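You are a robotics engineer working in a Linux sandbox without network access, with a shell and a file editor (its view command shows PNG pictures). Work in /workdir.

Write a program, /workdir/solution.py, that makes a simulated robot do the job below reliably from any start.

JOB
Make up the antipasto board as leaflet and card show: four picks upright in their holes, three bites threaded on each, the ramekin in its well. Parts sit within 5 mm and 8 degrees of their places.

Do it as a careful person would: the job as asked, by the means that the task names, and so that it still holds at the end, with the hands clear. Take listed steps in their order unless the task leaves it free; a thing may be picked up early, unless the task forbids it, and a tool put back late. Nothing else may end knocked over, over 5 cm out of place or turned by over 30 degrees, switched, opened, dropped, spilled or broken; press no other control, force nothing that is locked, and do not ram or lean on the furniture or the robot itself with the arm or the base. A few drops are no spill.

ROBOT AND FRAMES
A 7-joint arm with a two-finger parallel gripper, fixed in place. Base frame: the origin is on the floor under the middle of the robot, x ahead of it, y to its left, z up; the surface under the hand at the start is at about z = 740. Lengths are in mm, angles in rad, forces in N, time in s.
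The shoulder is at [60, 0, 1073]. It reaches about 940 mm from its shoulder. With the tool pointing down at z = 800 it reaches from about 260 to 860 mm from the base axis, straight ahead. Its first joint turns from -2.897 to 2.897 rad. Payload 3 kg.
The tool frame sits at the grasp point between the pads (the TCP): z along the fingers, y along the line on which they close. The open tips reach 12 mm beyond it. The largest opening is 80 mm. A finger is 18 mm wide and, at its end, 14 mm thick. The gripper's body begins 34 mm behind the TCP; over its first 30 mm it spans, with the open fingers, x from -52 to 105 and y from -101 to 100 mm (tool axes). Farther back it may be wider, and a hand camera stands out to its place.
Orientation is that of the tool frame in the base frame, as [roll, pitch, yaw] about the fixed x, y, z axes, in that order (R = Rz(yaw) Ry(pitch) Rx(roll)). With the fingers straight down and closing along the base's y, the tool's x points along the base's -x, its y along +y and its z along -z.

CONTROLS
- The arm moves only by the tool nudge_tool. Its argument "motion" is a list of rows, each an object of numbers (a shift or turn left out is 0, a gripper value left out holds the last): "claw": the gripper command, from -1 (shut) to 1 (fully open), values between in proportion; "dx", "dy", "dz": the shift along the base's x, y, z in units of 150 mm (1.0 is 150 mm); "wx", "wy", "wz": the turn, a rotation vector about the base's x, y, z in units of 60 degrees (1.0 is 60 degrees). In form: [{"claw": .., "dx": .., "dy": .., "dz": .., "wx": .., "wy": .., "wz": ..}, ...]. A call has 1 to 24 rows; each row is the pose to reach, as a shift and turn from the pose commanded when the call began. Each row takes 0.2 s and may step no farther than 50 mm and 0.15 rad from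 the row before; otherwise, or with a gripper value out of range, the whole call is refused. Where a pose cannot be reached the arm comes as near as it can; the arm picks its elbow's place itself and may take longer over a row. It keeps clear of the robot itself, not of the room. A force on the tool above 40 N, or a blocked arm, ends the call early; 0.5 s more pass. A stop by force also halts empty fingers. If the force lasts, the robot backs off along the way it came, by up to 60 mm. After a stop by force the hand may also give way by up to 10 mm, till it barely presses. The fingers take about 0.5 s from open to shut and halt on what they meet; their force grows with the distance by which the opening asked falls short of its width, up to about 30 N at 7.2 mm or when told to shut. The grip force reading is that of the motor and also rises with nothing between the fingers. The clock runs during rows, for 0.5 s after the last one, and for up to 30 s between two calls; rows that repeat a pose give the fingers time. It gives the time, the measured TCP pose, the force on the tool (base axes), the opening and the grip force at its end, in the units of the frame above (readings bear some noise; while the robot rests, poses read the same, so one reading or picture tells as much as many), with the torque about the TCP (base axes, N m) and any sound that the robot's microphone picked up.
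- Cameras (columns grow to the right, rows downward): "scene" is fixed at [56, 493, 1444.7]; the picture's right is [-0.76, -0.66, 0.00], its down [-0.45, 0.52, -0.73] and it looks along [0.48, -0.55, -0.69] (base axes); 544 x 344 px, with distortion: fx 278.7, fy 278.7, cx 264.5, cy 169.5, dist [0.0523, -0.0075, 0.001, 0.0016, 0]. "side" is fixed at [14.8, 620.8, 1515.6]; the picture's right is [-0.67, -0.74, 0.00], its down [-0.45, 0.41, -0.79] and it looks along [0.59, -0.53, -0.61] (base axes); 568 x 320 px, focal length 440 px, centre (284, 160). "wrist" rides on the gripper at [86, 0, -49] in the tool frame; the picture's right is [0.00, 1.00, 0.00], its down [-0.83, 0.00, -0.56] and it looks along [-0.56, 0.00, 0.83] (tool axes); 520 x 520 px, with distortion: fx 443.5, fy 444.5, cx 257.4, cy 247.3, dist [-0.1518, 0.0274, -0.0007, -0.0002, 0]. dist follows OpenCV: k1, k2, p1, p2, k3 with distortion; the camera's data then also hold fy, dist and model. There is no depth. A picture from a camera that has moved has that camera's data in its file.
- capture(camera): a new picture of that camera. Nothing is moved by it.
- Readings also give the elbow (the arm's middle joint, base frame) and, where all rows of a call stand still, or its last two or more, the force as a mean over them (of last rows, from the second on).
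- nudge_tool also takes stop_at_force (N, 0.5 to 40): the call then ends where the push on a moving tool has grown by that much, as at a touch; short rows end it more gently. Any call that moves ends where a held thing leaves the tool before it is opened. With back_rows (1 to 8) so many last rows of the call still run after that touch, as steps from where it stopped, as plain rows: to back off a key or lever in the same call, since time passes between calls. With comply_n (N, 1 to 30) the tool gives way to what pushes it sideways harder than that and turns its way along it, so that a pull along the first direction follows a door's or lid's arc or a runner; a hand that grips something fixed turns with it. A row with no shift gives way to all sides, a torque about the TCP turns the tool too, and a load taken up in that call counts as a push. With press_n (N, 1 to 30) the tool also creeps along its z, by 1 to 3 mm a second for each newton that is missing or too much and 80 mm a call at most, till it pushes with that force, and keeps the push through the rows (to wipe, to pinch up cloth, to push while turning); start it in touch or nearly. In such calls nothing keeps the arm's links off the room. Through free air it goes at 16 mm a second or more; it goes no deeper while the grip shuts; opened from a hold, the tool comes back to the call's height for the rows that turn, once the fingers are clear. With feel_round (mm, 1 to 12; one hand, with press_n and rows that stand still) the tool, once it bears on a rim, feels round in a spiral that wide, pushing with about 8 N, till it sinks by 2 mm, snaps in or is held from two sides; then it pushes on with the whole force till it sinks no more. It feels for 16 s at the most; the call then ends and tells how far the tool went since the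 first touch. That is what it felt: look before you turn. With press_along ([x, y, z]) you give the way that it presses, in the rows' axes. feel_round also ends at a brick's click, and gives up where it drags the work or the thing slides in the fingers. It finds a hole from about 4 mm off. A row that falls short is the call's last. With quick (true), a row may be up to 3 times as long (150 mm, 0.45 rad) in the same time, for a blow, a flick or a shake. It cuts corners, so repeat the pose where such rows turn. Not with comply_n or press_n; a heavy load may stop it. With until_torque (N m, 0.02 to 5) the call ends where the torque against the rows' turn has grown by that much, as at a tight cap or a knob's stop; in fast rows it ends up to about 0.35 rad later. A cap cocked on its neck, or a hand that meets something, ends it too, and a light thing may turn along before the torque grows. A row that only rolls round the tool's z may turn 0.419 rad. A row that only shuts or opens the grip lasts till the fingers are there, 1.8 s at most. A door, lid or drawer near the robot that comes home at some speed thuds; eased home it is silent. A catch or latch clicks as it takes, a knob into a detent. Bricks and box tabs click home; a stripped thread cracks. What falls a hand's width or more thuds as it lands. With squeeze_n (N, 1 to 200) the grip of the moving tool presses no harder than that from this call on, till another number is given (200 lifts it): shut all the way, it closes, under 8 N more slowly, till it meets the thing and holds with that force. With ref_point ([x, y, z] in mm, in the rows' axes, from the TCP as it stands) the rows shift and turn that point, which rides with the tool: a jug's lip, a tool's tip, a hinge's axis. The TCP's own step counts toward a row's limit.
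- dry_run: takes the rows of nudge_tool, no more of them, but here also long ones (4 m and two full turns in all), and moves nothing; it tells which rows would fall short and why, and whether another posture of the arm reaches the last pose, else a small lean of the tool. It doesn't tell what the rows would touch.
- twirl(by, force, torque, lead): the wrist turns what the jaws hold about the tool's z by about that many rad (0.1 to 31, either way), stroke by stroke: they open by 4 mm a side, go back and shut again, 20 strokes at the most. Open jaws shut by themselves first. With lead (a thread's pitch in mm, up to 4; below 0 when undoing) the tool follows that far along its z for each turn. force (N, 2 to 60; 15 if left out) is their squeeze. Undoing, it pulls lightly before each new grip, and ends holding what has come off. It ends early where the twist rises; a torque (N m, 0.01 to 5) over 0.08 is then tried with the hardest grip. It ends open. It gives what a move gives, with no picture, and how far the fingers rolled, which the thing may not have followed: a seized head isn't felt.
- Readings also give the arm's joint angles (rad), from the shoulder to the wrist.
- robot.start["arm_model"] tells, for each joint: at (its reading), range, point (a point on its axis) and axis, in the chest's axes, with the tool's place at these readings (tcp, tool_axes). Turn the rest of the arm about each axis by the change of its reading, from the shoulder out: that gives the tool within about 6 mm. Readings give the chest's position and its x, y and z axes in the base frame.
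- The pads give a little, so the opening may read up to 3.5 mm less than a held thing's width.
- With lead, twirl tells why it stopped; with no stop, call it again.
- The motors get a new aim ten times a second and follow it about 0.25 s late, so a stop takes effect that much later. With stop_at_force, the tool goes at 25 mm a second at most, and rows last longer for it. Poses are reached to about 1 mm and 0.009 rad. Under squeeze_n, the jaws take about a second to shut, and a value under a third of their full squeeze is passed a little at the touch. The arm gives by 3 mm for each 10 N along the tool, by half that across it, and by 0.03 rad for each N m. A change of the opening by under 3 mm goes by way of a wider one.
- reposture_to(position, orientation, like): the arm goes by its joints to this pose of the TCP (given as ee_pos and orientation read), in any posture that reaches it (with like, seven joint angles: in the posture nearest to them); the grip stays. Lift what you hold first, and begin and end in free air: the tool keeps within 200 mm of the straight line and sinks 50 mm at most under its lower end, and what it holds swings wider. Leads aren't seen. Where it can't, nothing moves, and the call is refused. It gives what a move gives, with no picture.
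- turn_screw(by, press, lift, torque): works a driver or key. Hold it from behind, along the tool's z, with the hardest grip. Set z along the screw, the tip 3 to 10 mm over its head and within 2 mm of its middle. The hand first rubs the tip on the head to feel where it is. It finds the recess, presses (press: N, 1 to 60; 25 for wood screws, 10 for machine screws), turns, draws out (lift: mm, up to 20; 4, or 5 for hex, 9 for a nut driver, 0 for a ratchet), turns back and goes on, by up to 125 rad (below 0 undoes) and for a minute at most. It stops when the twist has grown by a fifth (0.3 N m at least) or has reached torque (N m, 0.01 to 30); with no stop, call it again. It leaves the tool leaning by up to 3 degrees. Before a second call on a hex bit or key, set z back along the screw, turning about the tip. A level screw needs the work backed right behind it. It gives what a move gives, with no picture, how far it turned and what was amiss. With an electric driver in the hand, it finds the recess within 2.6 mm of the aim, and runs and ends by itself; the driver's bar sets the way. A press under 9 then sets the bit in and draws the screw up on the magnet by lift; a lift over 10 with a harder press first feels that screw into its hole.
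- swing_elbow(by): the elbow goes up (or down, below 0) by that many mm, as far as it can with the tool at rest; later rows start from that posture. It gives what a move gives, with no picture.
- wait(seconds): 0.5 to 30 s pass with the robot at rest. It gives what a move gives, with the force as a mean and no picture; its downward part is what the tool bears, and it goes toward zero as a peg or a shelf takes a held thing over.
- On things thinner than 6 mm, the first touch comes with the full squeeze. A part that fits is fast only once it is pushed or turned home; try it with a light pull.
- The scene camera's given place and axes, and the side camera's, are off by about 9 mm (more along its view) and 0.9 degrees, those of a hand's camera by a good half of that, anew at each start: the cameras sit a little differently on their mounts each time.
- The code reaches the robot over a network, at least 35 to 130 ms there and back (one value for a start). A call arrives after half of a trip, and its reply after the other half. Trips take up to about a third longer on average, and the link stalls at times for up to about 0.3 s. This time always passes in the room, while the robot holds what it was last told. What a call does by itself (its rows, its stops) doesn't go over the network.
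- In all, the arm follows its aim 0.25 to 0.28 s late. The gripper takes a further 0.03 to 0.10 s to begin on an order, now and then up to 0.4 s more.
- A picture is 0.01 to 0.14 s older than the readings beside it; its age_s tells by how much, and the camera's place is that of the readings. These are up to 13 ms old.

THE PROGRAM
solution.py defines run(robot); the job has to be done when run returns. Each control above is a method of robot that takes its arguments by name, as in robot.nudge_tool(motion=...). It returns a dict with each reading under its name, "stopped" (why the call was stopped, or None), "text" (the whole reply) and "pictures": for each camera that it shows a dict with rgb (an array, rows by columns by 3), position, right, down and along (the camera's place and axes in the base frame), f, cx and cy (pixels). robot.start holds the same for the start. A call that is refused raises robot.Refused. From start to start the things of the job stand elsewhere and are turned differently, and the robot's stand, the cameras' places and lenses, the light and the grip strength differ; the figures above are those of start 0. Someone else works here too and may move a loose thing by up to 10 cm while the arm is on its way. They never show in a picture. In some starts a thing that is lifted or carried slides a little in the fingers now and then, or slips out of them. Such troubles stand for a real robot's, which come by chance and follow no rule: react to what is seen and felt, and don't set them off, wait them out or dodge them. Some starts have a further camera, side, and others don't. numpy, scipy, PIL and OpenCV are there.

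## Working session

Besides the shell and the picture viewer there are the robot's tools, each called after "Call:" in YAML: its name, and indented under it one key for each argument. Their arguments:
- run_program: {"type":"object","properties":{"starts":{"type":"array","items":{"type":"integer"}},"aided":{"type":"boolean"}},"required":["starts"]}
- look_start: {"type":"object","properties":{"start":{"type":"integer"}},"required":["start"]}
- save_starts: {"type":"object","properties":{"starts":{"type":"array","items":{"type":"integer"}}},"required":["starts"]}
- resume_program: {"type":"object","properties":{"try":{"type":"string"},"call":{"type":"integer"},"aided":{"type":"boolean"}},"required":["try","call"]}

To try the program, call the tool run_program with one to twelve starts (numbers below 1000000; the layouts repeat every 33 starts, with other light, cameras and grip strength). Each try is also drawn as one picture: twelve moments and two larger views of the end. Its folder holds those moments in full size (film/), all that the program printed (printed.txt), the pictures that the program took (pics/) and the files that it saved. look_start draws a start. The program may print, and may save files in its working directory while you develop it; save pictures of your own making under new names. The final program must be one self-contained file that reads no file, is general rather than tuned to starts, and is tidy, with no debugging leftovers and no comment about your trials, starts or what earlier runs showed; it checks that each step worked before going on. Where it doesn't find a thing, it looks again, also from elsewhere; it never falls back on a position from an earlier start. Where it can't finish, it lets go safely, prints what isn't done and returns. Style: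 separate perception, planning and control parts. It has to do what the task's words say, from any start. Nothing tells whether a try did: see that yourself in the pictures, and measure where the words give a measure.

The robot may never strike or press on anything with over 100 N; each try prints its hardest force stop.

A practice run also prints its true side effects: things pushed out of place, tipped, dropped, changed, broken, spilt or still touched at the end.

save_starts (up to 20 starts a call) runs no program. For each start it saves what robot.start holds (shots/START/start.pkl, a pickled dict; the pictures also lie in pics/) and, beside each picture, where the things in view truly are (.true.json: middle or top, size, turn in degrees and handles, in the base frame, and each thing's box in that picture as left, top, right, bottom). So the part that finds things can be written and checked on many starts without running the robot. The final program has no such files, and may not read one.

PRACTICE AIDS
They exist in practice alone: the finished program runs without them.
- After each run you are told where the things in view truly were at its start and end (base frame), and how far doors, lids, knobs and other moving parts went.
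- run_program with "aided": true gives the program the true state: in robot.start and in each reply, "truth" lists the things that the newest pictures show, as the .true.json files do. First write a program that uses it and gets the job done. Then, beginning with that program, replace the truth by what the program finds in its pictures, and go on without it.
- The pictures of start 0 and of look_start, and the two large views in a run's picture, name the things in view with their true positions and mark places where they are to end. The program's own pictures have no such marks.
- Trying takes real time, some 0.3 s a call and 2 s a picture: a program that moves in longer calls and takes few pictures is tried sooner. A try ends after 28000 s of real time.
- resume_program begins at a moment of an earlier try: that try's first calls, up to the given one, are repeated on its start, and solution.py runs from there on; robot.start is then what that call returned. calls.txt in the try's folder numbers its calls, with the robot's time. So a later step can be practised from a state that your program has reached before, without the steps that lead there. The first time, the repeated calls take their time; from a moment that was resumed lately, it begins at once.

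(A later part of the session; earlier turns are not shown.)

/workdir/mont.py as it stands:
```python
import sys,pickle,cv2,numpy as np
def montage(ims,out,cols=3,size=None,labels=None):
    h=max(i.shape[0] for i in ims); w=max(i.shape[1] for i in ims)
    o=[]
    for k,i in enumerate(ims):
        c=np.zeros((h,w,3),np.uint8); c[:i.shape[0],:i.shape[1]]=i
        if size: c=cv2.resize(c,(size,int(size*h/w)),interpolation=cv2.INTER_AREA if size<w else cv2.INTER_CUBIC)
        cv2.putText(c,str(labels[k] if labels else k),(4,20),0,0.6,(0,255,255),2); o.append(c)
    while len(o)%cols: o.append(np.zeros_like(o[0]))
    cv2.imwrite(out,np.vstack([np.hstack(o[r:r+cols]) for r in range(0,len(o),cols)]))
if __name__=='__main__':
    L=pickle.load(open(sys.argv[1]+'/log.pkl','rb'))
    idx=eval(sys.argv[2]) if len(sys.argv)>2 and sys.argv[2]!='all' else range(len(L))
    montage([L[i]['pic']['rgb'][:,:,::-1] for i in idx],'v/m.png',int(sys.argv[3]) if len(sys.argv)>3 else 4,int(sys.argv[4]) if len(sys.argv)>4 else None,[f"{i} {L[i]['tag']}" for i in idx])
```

```bash
cd /workdir && cat src/p4_job.py
```

```text
# ======================================================================================
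# The job
# ======================================================================================

class Job:
    """Surveys the table, then fills the leaflet's places step by step and checks each."""

    SETBACKS_PER_STEP = 14

    def __init__(self, robot):
        self.arm, self.world = Arm(robot), World()
        self.camera = Camera(robot.start["pictures"]["wrist"], self.arm.pose)
        self.planner = Planner(Kinematics(robot.start), self.camera, self.world)
        self.load = None        # kind of the thing in the fingers and its pose in the tool frame
        self.grasp = None       # how it was taken
        self.bearings = []      # directions in which the table lies
        self.searches = 0

    def run(self):
        for attempts_left in (2, 1, 0):
            try:
                self.survey()
                break
            except Setback:
                if not attempts_left:
                    raise
        for step in self.world.steps:
            self.fill(step)

    # ---- moving and looking

    @property
    def twist(self):
        return polar(self.arm.aim)[3]

    def go(self, goal):
        corners = self.planner.route(self.arm.aim, goal, self.arm.span, self.load)
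        if corners is None:
            raise Setback("found no free route")
        self.arm.move(corners, *((30.0, 0.11) if self.load else ()))

    def view(self):
        return View(self.camera, self.arm.picture(), self.arm.pose, self.arm.opening)

    def look_at(self, target, distance, unlike=(), twist=None, tilt=0.0):
        """A view of a point from about a distance, and from another side than the views in `unlike`."""
        twist = np.clip(self.twist, -1.2, 0.8) if twist is None else twist
        lowest = TABLE_Z + 160 + self.load[1][2, 3] + self.load[0].height / 2 if self.load else 0.0
        pose = self.planner.view(target, distance, twist, self.arm.span, unlike, tilt, lowest)
        if pose is None:
            raise Setback("found no place to look from")
        self.go(pose)
        return self.view()

    def add_view(self, views, target, distance, tilt=0.0):
        """The views and one more from another side, or from where the hand is if there is no way there."""
        try:
            return views + [self.look_at(target, distance, views, tilt=tilt)]
        except Setback:
            return views + [self.view()]

    def overview(self, bearing, near=False):
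        """A view from high up toward one bearing: of the whole table's depth, or of its near part."""
        pose = from_polar((430, bearing, 1090, 0, 0, -0.5, 0) if near else (400, bearing, 1130, 0, 0, -0.05, 0))
        if self.world.board is None:
            self.arm.move([pose])
        else:
            self.go(pose)
        view = self.view()
        self.arm.straighten_elbow()
        return view

    # ---- getting to know the table

    def sweep(self):
        """Overviews to both sides for as long as the table goes on."""
        first = float(np.clip(polar(self.arm.aim)[1], -0.9, 1.2))
        views = {first: self.overview(first)}
        for side in (-1, 1) if first < 0.2 else (1, -1):
            bearing = first
            while abs(bearing + 0.48 * side - 0.2) < 1.75:
                ahead = [(*(SHOULDER + r * np.array([np.cos(bearing + side * a), np.sin(bearing + side * a)])), TABLE_Z)
                         for r in np.arange(480, 720, 15) for a in (0.3, 0.34, 0.38)]
                if not table_goes_on(views[bearing], np.array(ahead)):
                    break
                bearing += 0.48 * side
                views[bearing] = self.overview(bearing)
        self.bearings = sorted(views)
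        return list(views.values())

    def survey(self):
        """Finds the furniture, calibrates the camera on the board and lists the loose things."""
        world = self.world
        self.arm.asked_opening = Arm.FULL_OPENING
        views = self.sweep()
        board = find_board(views)
        if board is None:
            views += [self.overview(bearing + 0.24, near=True) for bearing in self.bearings[:-1]]
            board = find_board(views)
        if board is None:
            raise Setback("the board is nowhere to be seen")
        world.board, world.table = board, find_table(views)
        self.map_table(views)
        self.calibrate(views)
        self.map_table(views)

    def map_table(self, views):
        world = self.world
        world.panels, world.prep = find_panels(views, world.board), find_slab(views, PREP_BODY, PREP_SIZE)
        world.things = []
        for view in views:
            update_things(world, view)

    def calibrate(self, overviews):
        """Views the board from four sides and fits the camera's mount to them."""
        views = []
        for twist, distance, along in ((0.0, 290, 0), (1.3, 210, -50), (-1.2, 210, 50), (-2.5, 250, 0)):
            target = transform(self.world.board, np.array([[along, 0, 0]]))[0]
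            views.append(self.look_at(target, distance, views, twist))
        mount = self.camera.mount
        for board in (self.world.board, self.world.board @ yawed(np.pi)):
            pose = calibrate(views, overviews, board)
            if pose is not None:
                self.world.board, self.camera.slack = pose, 1.5
                return
            self.camera.mount = mount
        raise Setback("the board's holes do not fit their model")

    def search(self):
        """Looks over the whole table again, each time from other places."""
        self.searches += 1
        offset, near = (0.0, 0.24, -0.12, 0.12)[self.searches // 2 % 4], self.searches % 2 == 1
        for bearing in sorted(self.bearings, reverse=polar(self.arm.aim)[1] > np.mean(self.bearings)):
            view = self.overview(np.clip(bearing + offset, self.bearings[0], self.bearings[-1]), near)
            update_things(self.world, view)

    def relocate_board(self):
        """Finds the board again after it has been moved."""
        world = self.world
        bearing = polar(world.board @ FINGERS_DOWN)[1]
        self.rise_clear(1000)
        views = [self.overview(bearing + offset) for offset in (-0.2, 0.2)]
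        pose = find_slab(views, BOARD_BODY, BOARD_SIZE)
        if pose is None:
            raise Setback("the board is nowhere to be seen")
        known, world.board = world.board, pose if pose[:3, 0] @ world.board[:3, 0] > 0 else pose @ yawed(np.pi)
        for twist in (0.6, -0.6):
            views.append(self.look_at(world.board[:3, 3], 300, views[2:], twist))
        pose = fit(views, board_patches(world), world.board, level_spread(5, 0.03), (10, 5, 3, 2)).pose
        moved = norm(transform(pose, BOARD_BODY.points) - transform(known, BOARD_BODY.points)).max() > 2.5
        world.board = pose if moved else known

    # ---- one step of the leaflet

    def fill(self, step):
        """Fills the places of one step, trying again after each setback."""
        for _ in range(len(step) + self.SETBACKS_PER_STEP):
            slot = None
            try:
                self.free_hand()
                slot, thing = self.next_part(step)
                if self.pick_up(thing, slot):
                    self.put_in(slot)
            except Setback as setback:
                print(f"{slot.label if slot else 'next part'}: {setback}")
                self.arm.forget_aim()
            if all(slot.filled for slot in step):
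                return
        raise DeadEnd("too many setbacks in one step")

    def next_part(self, step):
        """An empty place of the step and a loose thing for it, from a new search if need be."""
        for looks_left in (3, 2, 1, 0):
            choices = [(slot, thing) for slot, thing in product(step, self.world.things)
                       if not slot.filled and thing.kind is slot.kind]
            slot, thing = min(choices, default=(None, None), key=lambda choice: self.turn_of(choice[1]))
            if thing and (thing.failures < 3 or looks_left < 3):
                thing.failures += 1
                return slot, thing
            if looks_left:
                self.search()
        raise Setback("cannot find it on the table")

    def turn_of(self, thing):
        """Untried things come first, and of those one that has fallen on the board, where it is in the way."""
        return thing.failures, not self.world.is_over_board(thing.position), thing.missed

    # ---- taking a thing

    def examine(self, thing):
        """Looks at a thing from two sides. Gives it, or the one of its kind that is now nearest, with the views."""
        views = []
        for _ in range(5):
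            middle = (thing.middle + thing.position) / 2
            view = self.look_at(middle, 300 if thing.missed else viewing_distance(thing.kind), views)
            was_missed = thing.missed
            update_things(self.world, view)
            seen = [t for t in self.world.things
                    if t.kind is thing.kind and not t.missed and norm(t.position - thing.position) < 160]
            if seen and (thing.missed or was_missed):
                thing, views = min(seen, key=lambda t: norm(t.position - thing.position)), []
            elif thing.missed > 1:
                break
            else:
                views.append(view)
                if len(views) > 1 and not thing.missed:
                    return thing, views[-2:]
        raise Setback(f"the {thing.kind.name} is not where it was")

    def locate(self, thing, views):
        """Measures how a thing lies. One that is not upright is harder to make out, so it gets more views."""
        result = measure(views, thing)
        if tilt_of(result.pose) > 0.1:
            if result.share > 0.5:
                thing.pose = result.pose
            for _ in range(2):
                views = self.add_view(views, thing.position, viewing_distance(thing.kind))
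            result = measure(views, thing)
        if result.share < 0.35:
            raise Setback(f"could not make out how the {thing.kind.name} lies")
        thing.pose = result.pose

    def pick_up(self, thing, slot):
        """Measures a thing, takes it and lifts it. Tells whether the grasp suits its place too."""
        arm, kind = self.arm, thing.kind
        arm.asked_opening = jaw_opening(kind)
        thing, views = self.examine(thing)
        self.locate(thing, views)
        self.mind_posture()
        arm.straighten_elbow()
        fitting = self.planner.grasp(thing, slot, self.twist)
        grasp = fitting or self.planner.makeshift_grasp(thing, self.twist)
        if grasp is None:
            raise Setback(f"found no grasp for the {kind.name}")
        self.reach_round(thing, grasp)
        arm.set_fingers(0, squeeze_n=squeeze_for(thing))
        if not (self.holds(kind) if fitting else arm.grips_something()):
            raise Setback(f"the fingers shut to {arm.opening:.1f} mm, which is not a {kind.name}")
        self.world.things.remove(thing)
        if stands_in_socket(kind, thing.pose):
            self.world.sockets.append(thing.middle)
        self.load, self.grasp = (kind, grasp.held), grasp
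        if fitting:
            self.check_load(self.view(), (0.6, 0.2, 0.004))
        arm.rise(LIFT, 12.0)
        return fitting is not None

    def reach_round(self, thing, grasp):
        """Lowers the open fingers round a thing, after a last look that it is still there."""
        arm, kind = self.arm, thing.kind
        self.go(shifted(grasp.tool, 50 * UP))
        check = fit_outline(self.view(), kind, grasp.thing)
        shift = (check.pose - grasp.thing)[:3, 3]
        if check.share < (0.55 if thing.failures < 2 else 0.25) or norm(shift) > 4:
            raise Setback(f"the {kind.name} does not lie as it was measured")
        grasp.tool, grasp.thing = shifted(grasp.tool, shift / 2), shifted(grasp.thing, shift / 2)
        thing.tried.append(grasp.tool)
        arm.move([shifted(grasp.tool, 36 * UP)])
        if arm.lower(grasp.tool[2, 3], 4.0, 4.0) > 3.0:
            raise Setback(f"the fingers met something beside the {kind.name}")
        grasp.tool = arm.pose

    def holds(self, kind):
        return max(Arm.EMPTY_OPENING, 0.95 * kind.width - 4) < self.arm.opening < kind.width + 2

    def check_load(self, view, spread):
        """Makes sure that the thing is still held and measures how it sits in the fingers."""
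        kind, held = self.load
        if not self.holds(kind):
            raise Setback(f"the {kind.name} slipped out of the fingers")
        result = measure_held(view, kind, held, spread)
        if result.share > 0.3:
            self.load = (kind, inverse(view.tool) @ result.pose)

    # ---- putting a thing in its place

    def put_in(self, slot):
        """Carries the held thing over its place, works it in, lets go and checks it."""
        arm, kind, slipped = self.arm, slot.kind, False
        try:
            goal = self.hover(slot)
            if kind in BITES:
                self.thread(slot, goal)
            else:
                self.insert(kind, goal)
        except Setback:
            if norm((arm.pose @ self.load[1] - self.world.board @ slot.pose)[:2, 3]) > 30 or arm.grips_something():
                raise
            slipped = True      # right over its place, so it may have fallen in
        arm.set_fingers(jaw_opening(kind))
        self.load, slot.filled = None, True
        self.rise_clear(self.world.board[2, 3] + PICK_TIP + 45)
        self.check_place(slot, 2 if slipped else 1)

    def check_place(self, slot, times):
        """Makes sure that a thing shows in its place so many times, in up to four views from different sides."""
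        place, views = self.world.board @ slot.pose, [self.view()]
        for looks_left in (3, 2, 1, 0):
            if sum(sits_in_place(view, slot.kind, place) for view in views) >= times:
                return
            if looks_left:
                views = self.add_view(views, place[:3, 3], 230, -0.2)
        slot.filled = False
        self.note_fallen(slot.kind, place)
        if slot.kind in BITES:
            self.check_pick(slot, views)
        raise Setback("it did not end in its place")

    def check_pick(self, slot, views):
        """Measures how the pick of a bite leans in its hole, as it may after a touch."""
        slot.lean = measure_tip(views, self.world.board, slot)
        if slot.lean is None:
            for other in self.world.stack_of(slot):
                other.filled = False
            raise DeadEnd(f"the pick for the {slot.kind.name} has come out of its hole")

    def tool_for(self, goal, height=0.0):
        """Tool pose that holds the load at a height over a goal."""
        return shifted(goal, height * UP) @ inverse(self.load[1])

    def hover(self, slot):
        """Brings the load over its place and looks at it and the board. Gives the pose to let go of it in."""
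        for relocated in (False, True):
            seat, cost = self.planner.placing(slot, self.load[1])
            if cost >= UNUSABLE:
                raise Setback(f"cannot reach the place with the {slot.kind.name} held like this")
            goal = seat @ self.load[1]
            self.go(self.planner.over_the_tips(seat, *self.load))
            view = self.view()
            self.check_load(view, (0.3, 2.5, 0.008))
            if relocated or board_is_still_there(view, self.world):
                return goal
            self.relocate_board()

    def insert(self, kind, goal):
        """Lowers a pick or the ramekin into its hole, trying round about where it meets the rim."""
        arm = self.arm
        depth = self.world.board[2, 3] - (goal[2, 3] - kind.height / 2)
        for offset in [0, 0, *search_ring(1.0), *search_ring(2.0), *search_ring(3.2)]:
            aim = shifted(goal, offset)
            arm.move([self.tool_for(aim, depth + 6)], 25.0)
            seat = self.tool_for(aim)[2, 3]
            left = arm.lower(seat - 2, 4.0, 1.5) - 2
            if 2 < left < depth - 0.7:
                left = arm.lower(seat - 2, 9.0, 1.5) - 2
            if not self.holds(kind):
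                raise Setback(f"the {kind.name} slipped out of the fingers")
            if left < depth - 10:
                return
            if left > depth - 0.7:      # it stands on the board, which tells how far it hangs down
                self.load = (kind, inverse(arm.aim) @ shifted(arm.aim @ self.load[1], (depth - left) * UP))
            arm.rise(depth + 6, 8.0)
            self.check_load(self.view(), (0.3, 2.5, 0.01))
        raise Setback(f"the {kind.name} would not go in")

    def thread(self, slot, goal):
        """Lowers a bite gently over the tip of its pick, and measures both anew where it meets the tip.

        Once the tip is in the bore the hand does not go back, for a bite that binds would draw the pick out.
        """
        arm, kind = self.arm, slot.kind
        mouth = self.world.board[2, 3] + PICK_TIP - (goal[2, 3] - kind.height / 2)
        for offset in [0, 0, *search_ring(2.0)[:4]]:
            aim = shifted(goal, slot.lean + offset)
            arm.move([self.tool_for(aim, mouth + 5)], 25.0)
            seat = self.tool_for(aim)[2, 3]
            if arm.lower(seat + mouth - 9, 2.5, 1.0) < 1.5:
                if norm(slot.lean) > 1.5:
                    arm.move([shifted(arm.aim, -slot.lean)], 2.0)       # stands the pick upright again
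                arm.lower(seat, 4.0, 2.5)
                if not self.holds(kind):
                    raise Setback(f"the {kind.name} slipped out of the fingers")
                return
            over, views = self.planner.over_the_tips(arm.aim, *self.load), []
            arm.move([over], 10.0)
            for _ in range(2):
                views = self.add_view(views, (self.world.board @ slot.pose)[:3, 3], 230, -0.2)
            self.check_pick(slot, views)
            self.go(over)
            self.check_load(self.view(), (0.5, 2.5, 0.3))
            if norm(turn_between(self.grasp.held, self.load[1])) > 0.2:
                raise Setback(f"the {kind.name} has turned in the fingers")
        raise Setback(f"the {kind.name} would not go on its pick")

    # ---- getting out of trouble

    def rise_clear(self, z):
        if self.arm.aim[2, 3] < z - 3:
            self.arm.rise(z - self.arm.aim[2, 3])

    def free_hand(self):
        """Leaves the hand empty and over everything on the table."""
        arm = self.arm
        if self.load and not arm.grips_something():
            self.note_fallen(self.load[0], arm.aim)
            self.load = None
        elif not self.load and arm.asked_opening == 0:
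            arm.set_fingers(arm.opening + 13)
        try:
            if self.load:
                self.set_down()
        finally:
            self.mind_posture()
        self.rise_clear(TABLE_Z + 180)

    def note_fallen(self, kind, pose):
        """Notes that a thing is to be looked for on the table under a pose."""
        self.world.things.append(Thing(kind, make_pose((*pose[:2, 3], TABLE_Z + kind.height / 2)), missed=1))

    def mind_posture(self):
        """Brings a contorted arm back into the posture that the planner counts on, high over the table."""
        if not self.arm.is_contorted:
            return
        rest = from_polar((530, polar(self.arm.aim)[1], TABLE_Z + 360, 0, 0, 0, 0))
        with suppress(Setback):
            self.rise_clear(TABLE_Z + 260)
        with suppress(Setback):
            self.go(rest)
        self.arm.reposture(rest, self.planner.kinematics.joints_for(rest[None])[0][0])

    def set_down(self):
        """Puts the held thing down on a free spot, or else back where it came from, as it does a standing pick."""
        arm, (kind, held) = self.arm, self.load
        if self.world.is_over_board((arm.aim @ held)[:3, 3]):
            self.rise_clear(self.planner.over_the_tips(arm.aim, kind, held)[2, 3])
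        spot = None if stands_in_socket(kind, self.grasp.thing) else self.planner.parking(kind, self.grasp)
        if spot is None or self.planner.route(arm.aim, shifted(spot, 30 * UP), arm.span, self.load) is None:
            spot = self.grasp.thing @ inverse(held)
        self.go(shifted(spot, 30 * UP))
        arm.lower(spot[2, 3] - 1, 3.0, 2.0)
        arm.set_fingers(jaw_opening(kind))
        self.world.things.append(Thing(kind, arm.pose @ held))
        self.load = None

    def finish(self):
        """Takes the hand well away from the board and says what is done."""
        for _ in range(3):
            try:
                self.free_hand()
                self.rise_clear(TABLE_Z + 260)
                break
            except Setback as setback:
                print(f"clearing the hand: {setback}")
                self.arm.forget_aim()
        missing = [slot.label for slot in self.world.slots if not slot.filled]
        print("Not done: " + ", ".join(missing) if missing else "The board is made up.")


def run(robot):
    job = Job(robot)
    try:
        job.run()
    except Exception as error:      # whatever went wrong, the hand must still let go and get clear
        print(f"Giving up: {error}")
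    job.finish()
```

```bash
cd /workdir && cat src/p1_percep.py | sed -n 1,420p
```

```text
# ======================================================================================
# Perception: finding things in the wrist camera's pictures and measuring their poses
# ======================================================================================

LOCKED = 1e-4       # spread of a pose parameter that a fit may not change
EDGE_SPREAD = 0.35  # pixels by which an outline may seem shifted outward or inward


class Camera:
    """The wrist camera: its lens, its white balance and its mount on the tool."""

    def __init__(self, picture, tool):
        self.focal = np.array([picture["f"], picture.get("fy", picture["f"])], float)
        self.centre = np.array([picture["cx"], picture["cy"]], float)
        self.dist = np.array(picture.get("dist", np.zeros(5)), float)
        axes = np.column_stack([picture["right"], picture["down"], picture["along"]])
        self.mount = inverse(tool) @ make_pose(picture["position"], Rotation.from_matrix(axes).as_rotvec())
        self.slack = 6.0    # how far the mount may be off
        self.gain = grey_balance(picture["rgb"])
        rows, columns = np.indices(picture["rgb"].shape[:2])
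        matrix = np.array([[self.focal[0], 0, self.centre[0]], [0, self.focal[1], self.centre[1]], [0, 0, 1]])
        pixels = np.dstack([columns, rows]).reshape(-1, 1, 2).astype(float)
        flat = cv2.undistortPointsIter(pixels, matrix, self.dist, None, None, (cv2.TERM_CRITERIA_COUNT, 15, 0))
        self.rays = np.dstack([flat.reshape(*rows.shape, 2), np.ones(rows.shape)]).astype(np.float32)

    def project(self, points):
        """Pixels of points in the camera's frame. Points behind it land far outside the picture."""
        depth = np.maximum(points[..., 2], 1e-3)
        x, y = np.clip(points[..., 0] / depth, -4, 4), np.clip(points[..., 1] / depth, -4, 4)
        k1, k2, p1, p2, k3 = self.dist
        r2 = x * x + y * y
        radial = 1 + r2 * (k1 + r2 * (k2 + r2 * k3))
        bent = (x * radial + 2 * p1 * x * y + p2 * (r2 + 2 * x * x),
                y * radial + 2 * p2 * x * y + p1 * (r2 + 2 * y * y))
        return np.stack(bent, axis=-1) * self.focal + self.centre


class View:
    """One picture, white-balanced, with the tool pose at which it was taken."""

    def __init__(self, camera, rgb, tool, opening):
        self.camera, self.tool = camera, tool
        self.rgb = cv2.GaussianBlur((rgb * camera.gain).astype(np.float32), (0, 0), 0.6)
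        self.free = np.ones(rgb.shape[:2], bool)
        self.free[:3] = self.free[-3:] = self.free[:, :3] = self.free[:, -3:] = False
        for box in finger_boxes(opening):
            self.free &= ~self.cover(transform(tool, box_corners(box + [[-camera.slack], [camera.slack]])))

    @property
    def pose(self):
        return self.tool @ self.camera.mount

    def project(self, points):
        return self.camera.project(transform(inverse(self.pose), points))

    def ray(self, pixel):
        """Unit vector, in base axes, through a pixel."""
        local = cv2.getRectSubPix(self.camera.rays, (1, 1), (float(pixel[0]), float(pixel[1])))[0, 0]
        return self.pose[:3, :3] @ local / norm(local)

    def at_height(self, pixel, z):
        ray, eye = self.ray(pixel), self.pose[:3, 3]
        return eye + ray * (z - eye[2]) / min(ray[2], -0.05)

    def scale_at(self, point):
        """Pixels for each mm at a point."""
        return self.camera.focal[0] / norm(point - self.pose[:3, 3])

    def sample(self, image, pixels):
        """Bilinear samples of an image at a two-dimensional array of pixels."""
        return cv2.remap(image, pixels.astype(np.float32), None, cv2.INTER_LINEAR, borderMode=cv2.BORDER_REPLICATE)

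    def shows(self, pixels):
        """Which of the pixels lie in the picture and beside the fingers."""
        index = np.clip(np.round(pixels).astype(int), 0, np.array(self.free.shape[::-1]) - 1)
        return self.free[index[..., 1], index[..., 0]]

    def cover(self, points):
        """Mask of the pixels that the convex body of these points covers."""
        mask = np.zeros(self.rgb.shape[:2], np.uint8)
        _, pixels, _ = outline(self, points, 6.0)
        if len(pixels) > 2:
            cv2.fillPoly(mask, [np.round(pixels).astype(np.int32)], 1)
        return mask > 0


# ---- colours

def chroma(rgb):
    """Log ratios of red and of blue to green; shadows hardly change them."""
    logs = np.log(rgb + 2.0)
    return logs[..., 0] - logs[..., 1], logs[..., 2] - logs[..., 1]


def grey_balance(rgb):
    """Channel gains that make the table, the commonest dull colour in the picture, grey."""
    ratios = np.stack(chroma(cv2.GaussianBlur(rgb, (0, 0), 1.5)[: 2 * len(rgb) // 3: 3, ::3]), axis=-1).reshape(-1, 2)
    cast = np.zeros(2)
    for width in (0.12, 0.08, 0.05, 0.03, 0.03):
        weights = np.exp(-0.5 * (norm(ratios - cast) / width) ** 2) + 1e-12
        cast = weights @ ratios / weights.sum()
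    return np.exp([-cast[0], 0.0, -cast[1]])


def ramp(values, zero, one):
    return np.clip((values - zero) / (one - zero), 0, 1)


def likeness(colour, rgb):
    """How much, from 0 to 1, white-balanced pixels look like a named colour."""
    red, blue = chroma(rgb)
    warmth = red / np.maximum(-blue, 0.05)
    if colour == "green":
        return ramp(-blue, 0.25, 0.55) * ramp(warmth, 0.06, -0.04)
    if colour == "yellow":
        return ramp(-blue, 0.3, 0.6) * ramp(warmth, -0.02, 0.08) * ramp(warmth, 0.38, 0.28)
    if colour == "wood":
        return ramp(-blue, 0.18, 0.36) * ramp(warmth, 0.12, 0.3) * ramp(warmth, 1.5, 1.0)
    if colour == "red":
        return ramp(red, 0.16, 0.38) * ramp(warmth, 1.1, 1.7) * ramp(blue, 0.15, 0.0)
    if colour == "blue":
        return ramp(-red, 0.06, 0.18) * ramp(blue, 0.02, 0.1)
    return ramp(np.abs(red - 0.03), 0.24, 0.12) * ramp(np.abs(blue + 0.1), 0.36, 0.2)


def edge_gate(colour, inside, outside):
    """How well the colours on both sides of a step suit the outline of a patch."""
    darker = (outside.sum(-1) - inside.sum(-1)) / (outside.sum(-1) + inside.sum(-1) + 15)
    if colour == "hole":
        return ramp(darker, 0.02, 0.12)
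    if colour == "rim":
        return likeness("wood", outside) * ramp(darker, -0.1, 0.08)
    if colour == "white":
        alike = ramp(darker, -0.06, 0.0) * ramp(chroma(outside)[1] - chroma(inside)[1], 0.07, 0.02)
        return likeness(colour, inside) * (1 - 0.8 * likeness(colour, outside) * alike)
    return likeness(colour, inside) * (1 - 0.75 * likeness(colour, outside))


# ---- fitting a shape to the edges in pictures

def outline(view, points, spacing):
    """Points evenly spaced round the silhouette of a convex body, their pixels and outward normals."""
    local = transform(inverse(view.pose), points)
    points, local = points[local[:, 2] > 5], local[local[:, 2] > 5]
    if len(points) < 3:
        return np.zeros((0, 3)), np.zeros((0, 2)), np.zeros((0, 2))
    flat = local[:, :2] / local[:, 2:] * view.camera.focal
    ring = cv2.convexHull(flat.astype(np.float32), returnPoints=False).ravel()
    ring = np.append(ring, ring[0])
    run = np.append(0, np.cumsum(norm(np.diff(flat[ring], axis=0))))
    marks = np.linspace(0, run[-1], int(np.clip(run[-1] / spacing, 12, 600)), endpoint=False)
    spots, ahead = (np.column_stack([np.interp(at, run, axis) for axis in points[ring].T])
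                    for at in (marks, marks + 0.3))
    pixels = view.project(spots)
    tangents = view.project(ahead) - pixels
    return spots, pixels, tangents[:, ::-1] * [1, -1] / (norm(tangents)[:, None] + 1e-9)


def trace(view, patches, pose, reach):
    """Looks across the patches' outlines for their edges, up to `reach` pixels to either side.

    Gives rows of: point on the thing (3), edge pixel (2), normal (2), strength and 1 for a hole's edge.
    """
    found = [np.zeros((0, 9))]
    offsets = np.arange(-reach - 2.5, reach + 2.6, 0.5)
    for patch in patches:
        points = transform(pose, patch.points)
        sight = view.pose[:3, 3] - points.mean(axis=0)
        if patch.facing and patch.facing * pose[:3, 2] @ sight < 0.3 * norm(sight):
            continue
        spots, pixels, normals = outline(view, points, 2.0 if patch.colour == "hole" else 4.0)
        seen = view.shows(pixels + 2 * normals) & view.shows(pixels - 2 * normals)
        if not seen.any():
            continue
        spots, pixels, normals = spots[seen], pixels[seen], normals[seen]
        across = pixels[:, None] + normals[:, None] * offsets[:, None]
        profile = view.sample(view.rgb, across)
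        step = norm(profile[:, 7:-3] - profile[:, 3:-7]) / (norm(profile).mean(axis=1, keepdims=True) + 15)
        gate = edge_gate(patch.colour, profile[:, :-10], profile[:, 10:]) * view.shows(across[:, 5:-5])
        nearness = np.exp(-0.5 * (offsets[5:-5] / (reach + 2)) ** 2)
        best = np.argmax(step * gate * nearness, axis=1).clip(1, step.shape[1] - 2)
        rows = np.arange(len(best))
        before, peak, after = (step[rows, best + i] for i in (-1, 0, 1))
        fine = np.clip((after - before) / np.maximum(4 * peak - 2 * before - 2 * after, 1e-6), -1, 1)
        edge = pixels + normals * (offsets[5:-5][best] + 0.5 * fine)[:, None]
        strength = gate[rows, best] * ramp(peak, 0.03, 0.14)
        of_hole = np.full(len(best), patch.facing != 0)
        found.append(np.column_stack([transform(inverse(pose), spots), edge, normals, strength, of_hole]))
    return np.concatenate(found)


@dataclass(eq=False)
class Fit:
    pose: np.ndarray
    hits: float         # outline points that met their edge
    tried: int          # outline points that were in view

    @property
    def share(self):
        return self.hits / max(self.tried, 12)

    @property
    def merit(self):
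        return self.hits - 0.4 * self.tried


def fit(views, patches, pose, spread, reaches=(9, 5, 3, 2), frame=None, mount_spread=None):
    """Moves a shape until its outlines lie on the edges in the views.

    `spread` is the expected error of the pose along and about the axes of `frame` (the pose itself
    if left out). With `mount_spread` the camera's mount is corrected in the same fit. Blur makes
    bodies and holes look a little wider or narrower than they are, so that is fitted too.
    """
    camera = views[0].camera
    frame = pose if frame is None else frame
    in_frame, mount = inverse(frame) @ pose, camera.mount
    spread = np.array([*spread, *(mount_spread or ()), EDGE_SPREAD, 2 * EDGE_SPREAD], float)
    loose = np.flatnonzero(spread > LOCKED)
    change = np.zeros(len(spread))

    def pose_at(x):
        return frame @ make_pose(x[:3], x[3:6]) @ in_frame

    def mount_at(x):
        return mount @ make_pose(x[6:9], x[9:12]) if mount_spread else mount

    def misfit(x, edges):
        shape, eye, gaps = pose_at(x), mount_at(x), []
        for view, rows in zip(views, edges):
            pixels = camera.project(transform(inverse(view.tool @ eye) @ shape, rows[:, :3]))
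            gaps.append(((pixels - rows[:, 3:5]) * rows[:, 5:7]).sum(axis=1) + np.where(rows[:, 8], x[-1], x[-2]))
        return np.concatenate(gaps)

    for reach in reaches:
        edges = [trace(view, patches, pose_at(change), reach) for view in views]
        strength = np.concatenate(edges)[:, 7]
        errors = misfit(change, edges)
        probes = change + 1e-4 * np.eye(len(spread))[loose]
        slopes = np.column_stack([(misfit(probe, edges) - errors) / 1e-4 for probe in probes])
        step = np.zeros(len(loose))
        for scale in (reach, reach / 2, reach / 3, reach / 3):
            weighted = slopes.T * strength / (1 + ((errors + slopes @ step) / scale) ** 2) / (0.6 + reach / 4) ** 2
            prior = spread[loose] ** -2
            step = -np.linalg.solve(weighted @ slopes + np.diag(prior), weighted @ errors + prior * change[loose])
        change[loose] += step
        errors = errors + slopes @ step
        camera.mount = mount_at(change)
    return Fit(pose_at(change), float(strength @ np.exp(-0.5 * (errors / 1.2) ** 2)), len(errors))


# ---- the furniture: boards, leaflet and card

MAP_CELL, MAP_REACH = 4.0, 1100.0
MAP_POINTS = np.dstack(np.meshgrid(np.arange(-300, MAP_REACH, MAP_CELL), np.arange(-MAP_REACH, MAP_REACH, MAP_CELL)))


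def ground_map(views, z, feature):
    """The mean of a feature of the views on a level plane; 0 where no view shows it."""
    points = np.dstack([MAP_POINTS, np.full(MAP_POINTS.shape[:2], z)])
    total, weight = np.zeros((2,) + points.shape[:2], np.float32)
    for view in views:
        pixels = view.project(points)
        shown = view.shows(pixels) & (norm(MAP_POINTS) < MAP_REACH)
        central = shown * np.exp(-(norm(pixels - view.camera.centre) / 150) ** 2)
        total += central * view.sample(feature(view).astype(np.float32), pixels)
        weight += central
    return total / (weight + 1e-6)


def best_match(ground, areas, yaws, allowed=None):
    """Best place and yaw of a pattern of weighted rectangles (x0, x1, y0, y1, weight) on a map."""
    half = int(max(np.hypot(max(abs(a[0]), abs(a[1])), max(abs(a[2]), abs(a[3]))) for a in areas) / MAP_CELL) + 1
    grid_x, grid_y = np.meshgrid(*[np.arange(-half, half + 1) * MAP_CELL] * 2)
    best = (-np.inf, None, 0.0)
    for yaw in yaws:
        x, y = np.cos(yaw) * grid_x + np.sin(yaw) * grid_y, np.cos(yaw) * grid_y - np.sin(yaw) * grid_x
        masks = [((x >= x0) & (x < x1) & (y >= y0) & (y < y1), weight) for x0, x1, y0, y1, weight in areas]
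        score = cv2.filter2D(ground, -1, sum(weight * mask / mask.sum() for mask, weight in masks).astype(np.float32))
        if allowed:
            score[~allowed(yaw)] = -np.inf
        cell = np.unravel_index(np.argmax(score), score.shape)
        best = max(best, (score[cell], MAP_POINTS[cell], yaw), key=lambda match: match[0])
    return best


def level_spread(shift, yaw):
    return (shift, shift, LOCKED, LOCKED, LOCKED, yaw)


def find_slab(views, body, size):
    """Pose of the top of a board that lies on the table, or None."""
    top = TABLE_Z + size[2]
    ground = ground_map(views, top, lambda view: likeness(body.colour, view.rgb))
    x, y = size[:2] / 2
    areas = [(-x, x, -y, y, 1.0)] + [(*sides, -0.25) for sides in ((x + 12, x + 40, -y, y), (-x - 40, -x - 12, -y, y),
                                                                  (-x, x, y + 12, y + 40), (-x, x, -y - 40, -y - 12))]
    score, place, yaw = best_match(ground, areas, np.arange(0, np.pi, 0.07))
    if score < 0.5:
        return None
    return fit(views, [body], yawed(yaw, (*place, top)), level_spread(20, 0.1), (20, 12, 6, 3)).pose


def find_board(views):
    """Pose of the wooden board, turned so that its x points to the well, or None."""
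    def hole_hits(way):
        return sum(fit([view], BOARD_OPENINGS, way, level_spread(3, 0.01), (5, 3, 2)).hits for view in views)

    pose = find_slab(views, BOARD_BODY, BOARD_SIZE)
    return None if pose is None else max([pose, pose @ yawed(np.pi)], key=hole_hits)


def greyness(rgb):
    return ramp(np.hypot(*chroma(rgb)), 0.11, 0.06)


def paperness(view):
    """High on paper, whose weakest channel outshines the table, and on the brown that is printed on it."""
    weakest = np.log(view.rgb.min(axis=2) + 5)
    grey = view.free & (greyness(view.rgb) > 0.9)
    level = np.percentile(weakest[grey], 60) if grey.sum() > 2000 else np.median(weakest)
    return np.maximum(np.clip(weakest - level, 0, 0.8), 0.4 * likeness("wood", view.rgb))


def table_goes_on(view, points):
    """Whether the view shows the table, or a board on it, at most of these points."""
    pixels = view.project(points)
    rgb = view.sample(view.rgb, pixels[None])[0]
    table = np.maximum(greyness(rgb), np.maximum(likeness("blue", rgb), likeness("wood", rgb) * (rgb[:, 0] > 70)))
    return np.mean(table[view.shows(pixels)] > 0.5) > 0.6 if view.shows(pixels).any() else False


def find_table(views):
    """Outline of the grey table top, joined to the robot's base."""
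    grey = ndimage.binary_opening(ground_map(views, TABLE_Z, lambda view: greyness(view.rgb)) > 0.7, iterations=4)
    labels, count = ndimage.label(grey)
    sizes = ndimage.sum(grey, labels, range(count + 1))
    points = np.vstack([MAP_POINTS[sizes[labels] > 0.2 * sizes.max()], [(0, 0)]])
    return cv2.convexHull(points.astype(np.float32))


def find_panels(views, board):
    """Leaflet and card, found by the straight foot of their front faces."""
    def local(pose):
        return (MAP_POINTS - pose[:2, 3]) @ pose[:2, :2]

    def faces_robot(yaw):
        return np.abs(wrap(np.arctan2(MAP_POINTS[..., 1], MAP_POINTS[..., 0]) - yaw)) < 0.9

    ground = ground_map(views, TABLE_Z, paperness)
    ground[np.all(np.abs(local(board)) < BOARD_SIZE[:2] / 2 + 25, axis=-1) & (ground < 0.45)] = 0
    panels = []
    for size in PANEL_SIZES:
        y = size[0] / 2
        areas = [(0, 10, -y, y, 0.7), (10, 110, -y, y, 0.9), (-20, -3, -y, y, -1.2),
                 (0, 16, y + 4, y + 28, -0.2), (0, 16, -y - 28, -y - 4, -0.2)]
        score, place, yaw = best_match(ground, areas, np.arange(-1.6, 1.9, 0.05), faces_robot)
        if score > 0.2:
            face = Patch(panel_face(*size), "white")
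            pose = fit(views, [face], yawed(yaw, (*place, TABLE_Z)), level_spread(8, 0.04), (6, 4, 3)).pose
            panels.append((pose, size))
            ground[(local(pose)[..., 0] > -10) & (np.abs(local(pose)[..., 1]) < y + 5)] = 0
    return panels


def calibrate(views, overviews, board):
    """Corrects the camera's mount and the board's pose together, on the board's holes; None if they don't fit.

    The close views settle all but the turn about the vertical, which takes the widely spaced overviews.
    """
    refine = partial(fit, mount_spread=(6, 6, 6, 0.012, 0.012, 0.012))
    rough = refine(views, [BOARD_BODY], board, level_spread(15, 0.05), (24, 14, 8, 4))
    close = refine(views, BOARD_OPENINGS, rough.pose, level_spread(3, 0.02), (5, 3, 2, 2))
    if close.share <= 0.4:
        return None
    return refine(views + overviews, BOARD_OPENINGS, close.pose, level_spread(3, 0.02), (3, 2, 2)).pose


# ---- loose things

def blob_radius(kind):
    """Radius of the largest circle within the coloured part of a thing."""
    return {PICK: FOOT_RADIUS, SALAMI: 14.0, CHEESE: 11.5}.get(kind, kind.width / 2)


def resting_pose(view, pixel, height, world):
    """Upright pose whose origin shows at a pixel and is a given height over the surface under it."""
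    place = view.at_height(pixel, TABLE_Z + 8 + height)
    return make_pose(view.at_height(pixel, world.support_z(place) + height))


def fit_outline(view, kind, pose):
    """Slides a thing along the surface that it rests on until it suits a view."""
    reach, level = np.clip(6 * view.scale_at(pose[:3, 3]), 5, 20), make_pose(pose[:3, 3])
    return fit([view], visible_patches(kind, pose), pose, level_spread(4, LOCKED), (reach, reach / 2, 2), level)


def pick_at(view, pixel, world):
    """Pose of a pick whose foot shows at a pixel. Its stem tells whether it stands or lies; None without a stem."""
    def stem_share(pose):
        return fit([view], PICK.patches[1:], pose, level_spread(0.5, LOCKED), (3, 2), make_pose(pose[:3, 3])).share

    on_board = world.support_z(view.at_height(pixel, world.board[2, 3] + FOOT_LENGTH / 2))
    foot_z = max(on_board, TABLE_Z + SOCKET_SIZE[2] - SOCKET_DEPTH)
    upright = make_pose((*view.at_height(pixel, foot_z + 22)[:2], foot_z + PICK.height / 2))
    standing = fit_outline(view, PICK, upright).pose
    share = stem_share(standing)
    if share > 0.2:
        return standing
    if any(norm(upright[:2, 3] - socket[:2]) < 10 for socket in world.sockets):     # it leans in its socket
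        return upright
    rest = resting_pose(view, pixel, FOOT_RADIUS, world)
    laid = make_pose(turn=(0, np.pi / 2, 0)) @ make_pose((PICK.height - FOOT_LENGTH) / 2 * UP)
    feet = [fit([view], PICK.patches[:1], rest @ yawed(yaw) @ laid, level_spread(3, 0.3), (6, 3), rest)
            for yaw in np.arange(6) * np.pi / 6]
    foot = max(feet, key=lambda f: f.merit).pose @ inverse(laid)
    lying = max((fit([view], PICK.patches, foot @ yawed(yaw) @ laid, level_spread(2, 0.1), (14, 6, 3, 2), foot).pose
                 for yaw in (0, np.pi)), key=stem_share)
    return lying if stem_share(lying) > share + 0.12 else standing if share > 0.08 else None
```

```bash
cd /workdir && cat dev_tail.py dev.py test_tail3.py t_lying.py build.sh; ls; ls runs | tail -60 | tr '\n' ' '; nproc
```

```text
import pickle as _pk, sys as _sys, traceback as _tb, time as _tm
_run=run; _LOG=[]; _NOTE=open('trace.txt','w')
def _n(*a):
    print(*a,file=_NOTE); _NOTE.flush()
def _tag():
    f=_sys._getframe(2); names=[]; extra={}
    while f:
        if type(f.f_locals.get('self')).__name__=='Job' and 'searches' in vars(f.f_locals['self']):
            names.append(f.f_code.co_name); job=f.f_locals['self']
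            for k in ('slot','thing'):
                o=f.f_locals.get(k)
                if o is not None and k not in extra and hasattr(o,'kind'): extra[k]=(getattr(o,'label',''),o.kind.name,o.pose.copy())
            extra['load']=job.load and (job.load[0].name,job.load[1].copy()); extra['mount']=job.camera.mount.copy(); extra['board']=job.world.board
            extra['filled']=[s.filled for s in job.world.slots]; extra['prep']=job.world.prep; extra['panels']=job.world.panels; extra['table']=job.world.table
            extra['things']=[(t.kind.name,t.pose.copy(),t.missed) for t in job.world.things]
        f=f.f_back
    return '<'.join(n for n in names if n not in ('run','fill','view')),extra
class _Proxy:
    def __init__(s,r): s._r=r; s.start=r.start; s.Refused=r.Refused; s.last=r.start; s.n=0; s.pics=0
    def __getattr__(s,name):
        def call(**kw):
            r=getattr(s._r,name)(**kw); s.n+=1; tag,extra=_tag()
            if name=='capture':
                s.pics+=1; pic=dict(r['pictures'][kw['camera']]); pic['png']=cv2.imencode('.png',pic.pop('rgb'))[1]
                last={k:v for k,v in s.last.items() if k not in('pictures','truth','text')}
                _LOG.append(dict(tag=tag,n=s.n,cam=kw['camera'],pic=pic,p=np.array(last['ee_pos']),R=Rotation.from_euler('xyz',last['orientation']).as_matrix(),truth=r.get('truth'),last=last,**extra))
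                nm=extra.get('load') and extra['load'][0]
                tr=[t for t in r.get('truth') or [] if nm and nm in t['name'] and 'board' not in t['name'] and (nm!='olive' or 'ramekin' not in t['name'])]
                msg=''
                if tr:
                    T=make_pose(last['ee_pos'],Rotation.from_euler('xyz',last['orientation']).as_rotvec()); t=min(tr,key=lambda t:norm(t['centre']-(T@extra['load'][1])[:3,3]))
                    msg='TRUE held %s tilt %s'%(np.round(transform(inverse(T),np.array([t['centre']]))[0],1),t['tilt'])
                _n(s.n,'pic',len(_LOG)-1,tag,msg)
            else:
                s.last=r; k={a:b for a,b in kw.items() if a!='motion'}
                _n(s.n,'t%.0f'%r['time_s'],name[:5],len(kw.get('motion',[])),k or '',tag,r['ee_pos'],'op',r['opening'],'F',r['wrist_force'],'q',np.round(r['joint angles'],1).tolist(),('STOP '+str(r['stopped'])[:70]) if r['stopped'] else '', 'SOUND '+str(r['sound']) if r.get('sound') else '')
                if s.n==1: _n('keys',list(r.keys()))
                for w in ('thud','click','crack','sound','heard'):
                    if w in r['text']: _n('HEARD',r['text'][max(0,r['text'].index(w)-60):][:160].replace('\n',' ')); break
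            return r
        return call
def _wrap(name,show):
    f=globals()[name]
    def g(*a,**k):
        r=f(*a,**k); _n('   ',name,show(r,*a,**k)); return r
    globals()[name]=g
_fs=lambda r:'%s tilt %.0f share %.2f/%d'%(np.round(r.pose[:3,3],1),np.degrees(tilt_of(r.pose)),r.share,r.tried)
_fit=fit
def fit(views,patches,pose,*a,**k):
    r=_fit(views,patches,pose,*a,**k); who=_sys._getframe(1).f_code.co_name
    who=_sys._getframe(2).f_code.co_name if who=='fit_outline' else who
    if who in ('reach_round','board_is_still_there','sits_in_place','measure_tip','relocate_board','measure_spin'): _n('    fit',who,'d',np.round((r.pose-pose)[:3,3],1),_fs(r))
    return r
_wrap('measure',lambda r,v,t,*a:t.kind.name+' '+_fs(r))
_wrap('calibrate',lambda r,v,o,b:'%s mount %s'%(None if r is None else np.round(r[:3,3],1),np.round(v[0].camera.mount[:3,3],1)))
_wrap('measure_held',lambda r,v,k,h,*a:'%s was %s now %s turn %s share %.2f/%d'%(k.name,np.round(h[:3,3],1),np.round((inverse(v.tool)@r.pose)[:3,3],1),np.round(np.degrees(turn_between(h,inverse(v.tool)@r.pose)),1),r.share,r.tried))
_wrap('colour_share',lambda r,v,k,p:'%s %.2f'%(k.name,r))
_wrap('measure_tip',lambda r,*a:'%s'%(None if r is None else np.round(r,1)))
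_print=print
def print(*a,**k):
    _print(*a,**k)
    if 'file' not in k: _n('PRINT',*a)
def run(robot):
    t0=_tm.time(); p=_Proxy(robot)
    try: _run(p)
    except Exception: print(_tb.format_exc()[-900:])
    finally:
        _n('real %.0f s'%(_tm.time()-t0))
        if 'truth' in robot.start: _LOG.insert(len(_LOG),dict(cam='start',truth=robot.start['truth']))
        _pk.dump(_LOG,open('log.pkl','wb')); _pk.dump({k:v for k,v in robot.start.items()},open('start.pkl','wb'))
import pickle,glob,numpy as np,cv2,time,sys
from mont import montage
exec(''.join(open(f).read() for f in sorted(glob.glob('/workdir/src/p*.py'))))
np.set_printoptions(precision=2,suppress=True,linewidth=200)
KINDS={k.name:k for k in BITES+(PICK,RAMEKIN)}
def T_of(l):
    T=np.eye(4); T[:3,:3]=l['R']; T[:3,3]=l['p']; return T
class Run:
    def __init__(s,run):
        A=pickle.load(open(f'runs/{run}/log.pkl','rb')); s.L=[l for l in A if l['cam']=='wrist']; s.truth0=next((l['truth'] for l in A if l['cam']=='start'),None)
        S=s.S=pickle.load(open(f'runs/{run}/start.pkl','rb')); s.cam=Camera(S['pictures']['wrist'],make_pose(S['ee_pos'],Rotation.from_euler('xyz',S['orientation']).as_rotvec()))
        s.nominal=s.cam.mount.copy(); s.cam.mount=s.L[-1]['mount'].copy(); s.cam.slack=1.5
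    def view(s,i):
        l=s.L[i]; return View(s.cam,cv2.imdecode(l['pic']['png'],1),T_of(l),l['last'].get('opening',80))
    def world(s,i):
        l=s.L[i]; w=World(); w.board,w.prep,w.panels,w.table=l['board'],l['prep'],l['panels'],l['table']
        for sl,f in zip(w.slots,l['filled']): sl.filled=f
        w.things=[Thing(KINDS[n],p.copy(),m) for n,p,m in l['things']]; return w
    def find(s,word): return [i for i,l in enumerate(s.L) if word in l['tag']]
def canvas(v,z=1,gain=1.5):
    im=(v.rgb[:,:,::-1]*gain*(0.6+0.4*v.free[...,None])).clip(0,255).astype(np.uint8); return cv2.resize(im,None,fx=z,fy=z,interpolation=cv2.INTER_CUBIC)
def draw(im,v,patches,pose,z=1,col=(0,255,255),sp=4):
    for p in patches:
        P=transform(pose,p.points); s=v.pose[:3,3]-P.mean(0)
        if p.facing and p.facing*pose[:3,2]@s<0.1*norm(s): continue
        for u in outline(v,P,sp)[1]:
            if abs(u).max()<2000: cv2.circle(im,(int((u[0]+.5)*z),int((u[1]+.5)*z)),0 if z<2 else 1,col,-1)
def crop(im,v,pt,half,z=1):
    u=(v.project(np.array([pt],float))[0]*z).astype(int); p=cv2.copyMakeBorder(im,*[half*z]*4,cv2.BORDER_CONSTANT); u=np.clip(u,0,im.shape[0]-1); return p[u[1]:u[1]+2*half*z,u[0]:u[0]+2*half*z]

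_rng=np.random.default_rng(int(__import__('time').time()*1000)%100000)
_hover=Job.hover; _count=[0]
def _hover2(self,slot):
    if _count[0]<4 and slot.label not in _seen:
        _seen.add(slot.label); _count[0]+=1
        seat,_=self.planner.placing(slot,self.load[1]); goal=self.planner.over_the_tips(seat,*self.load)
        corners=self.planner.route(self.arm.aim,goal,self.arm.span,self.load)
        poses=path(self.arm.aim,corners,30.0,0.11); share=_rng.uniform(0.05,0.85); n=max(1,int(share*len(poses)))
        self.arm.follow(poses[:n]); self.arm.set_fingers(16); self.arm.set_fingers(0)
        raise Setback('TEST drop at %.2f %s'%(share,self.arm.reading['ee_pos']))
    return _hover(self,slot)
_seen=set()
def _run_picks(self):
    self.survey(); self.fill(self.world.steps[0])
Job.hover=_hover2; Job.run=_run_picks
import sys,re,glob
from dev import *
for f in sorted(glob.glob('runs/%s_*'%sys.argv[1])):
    run=f[5:]; r=Run(run); L=open(f+'/trace.txt').read().split('\n'); pic=None
    for i,l in enumerate(L):
        m=re.match(r'\d+ pic (\d+) reach_round',l)
        if m: pic=int(m[1])
        m=re.match(r"\d+ t\d+ nudge 2 \{'squeeze_n': [0-9.]+\} \S+ \[([-\d., ]+)\] op ([\d.]+) F (\[.*?\])",l)
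        if m and r.L[pic]['thing'][1]=='pick' and tilt_of(r.L[pic]['thing'][2])>0.9:
            T=T_of(r.L[pic]); T[:3,3]=eval(m[1]); P=r.L[pic]['thing'][2]
            tips=np.concatenate([box_corners(b) for b in finger_boxes(3)]); low=transform(T,tips)[:,2].min()
            grip=(P@np.array([0,0,36.5,1]))[:3]
            tr=min([t for t in r.L[pic]['truth'] if 'pick' in t['name']],key=lambda t:norm(t['centre']-P[:3,3]),default=None)
            print(run[9:],pic,'tilt %.0f roll %.0f'%(np.degrees(tilt_of(T)),np.degrees(np.arcsin(T[2,1]))),'lowest %.1f'%low,'stem z %.1f'%grip[2],'diff %.1f'%(grip[2]-low),'op',m[2],m[3],'TOUCH' in L[i-1] or 'STOP' in L[i-1],'pick tilt %.1f'%np.degrees(np.arccos(P[2,2])),tr and (tr['centre'][2],tr['tilt'],tr['foot_top_z']))
#!/bin/bash
cd /workdir; cat src/p*.py > solution.py; [ "$1" = dev ] && cat dev_tail.py >> solution.py; python3 -m py_compile solution.py && wc -l solution.py
__pycache__
build.sh
cal14_cam.npy
cal14_ee.npy
camtools.py
card.py
col.py
dev.py
dev_tail.py
exp1.py
exp2.py
exp3.py
exp4.py
exp5.py
exp6.py
fix2.py
held.py
kin_test.py
lib0.py
mine.py
mine2.py
mine3.py
mont.py
mos.py
o0.txt
o1.txt
pics
runs
sh.py
sh2.py
shots
solution.py
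src
src_019
src_025
src_027
src_bak_2207
stacks.py
start0
t1.py
t10.py
t11.py
t12.py
t13.py
t14.py
t15.py
t16.py
t17.py
t18.py
t19.py
t2.py
t20.py
t21.py
t22.py
t23.py
t24.py
t25.py
t26.py
t3.py
t4.py
t5.py
t6.py
t65.py
t65b.py
t7.py
t8.py
t9.py
t_b.py
t_g.py
t_k.py
t_l.py
t_lean.py
t_lying.py
t_p.py
t_p2.py
t_pick.py
t_pick2.py
t_share.py
t_share2.py
t_tilt.py
t_tilt2.py
t_v.py
test_tail.py
test_tail2.py
test_tail3.py
test_tail4.py
tidy1.py
tilt_cases0.pkl
tilt_cases1.pkl
tr.sh
trace.txt
v
vw.py
025_start93 025_start94 025_start95 025_start98 026_start84 026_start86 026_start87 026_start88 026_start89 026_start90 026_start91 026_start92 027_start87 027_start91 027_start93 027_start94 027_start95 027_start98 028_start91 028_start94 028_start95 028_start96 028_start97 028_start99 029_start96 030_start96 030_start97 031_start84 031_start86 031_start90 031_start92 031_start96 031_start97 032_start92 032_start96 032_start97 033_start100 033_start101 033_start102 033_start103 033_start104 033_start105 033_start106 033_start107 033_start108 033_start109 033_start110 033_start111 034_start112 034_start113 034_start114 034_start115 034_start116 034_start117 034_start118 034_start119 034_start120 034_start121 034_start122 034_start123 2
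```

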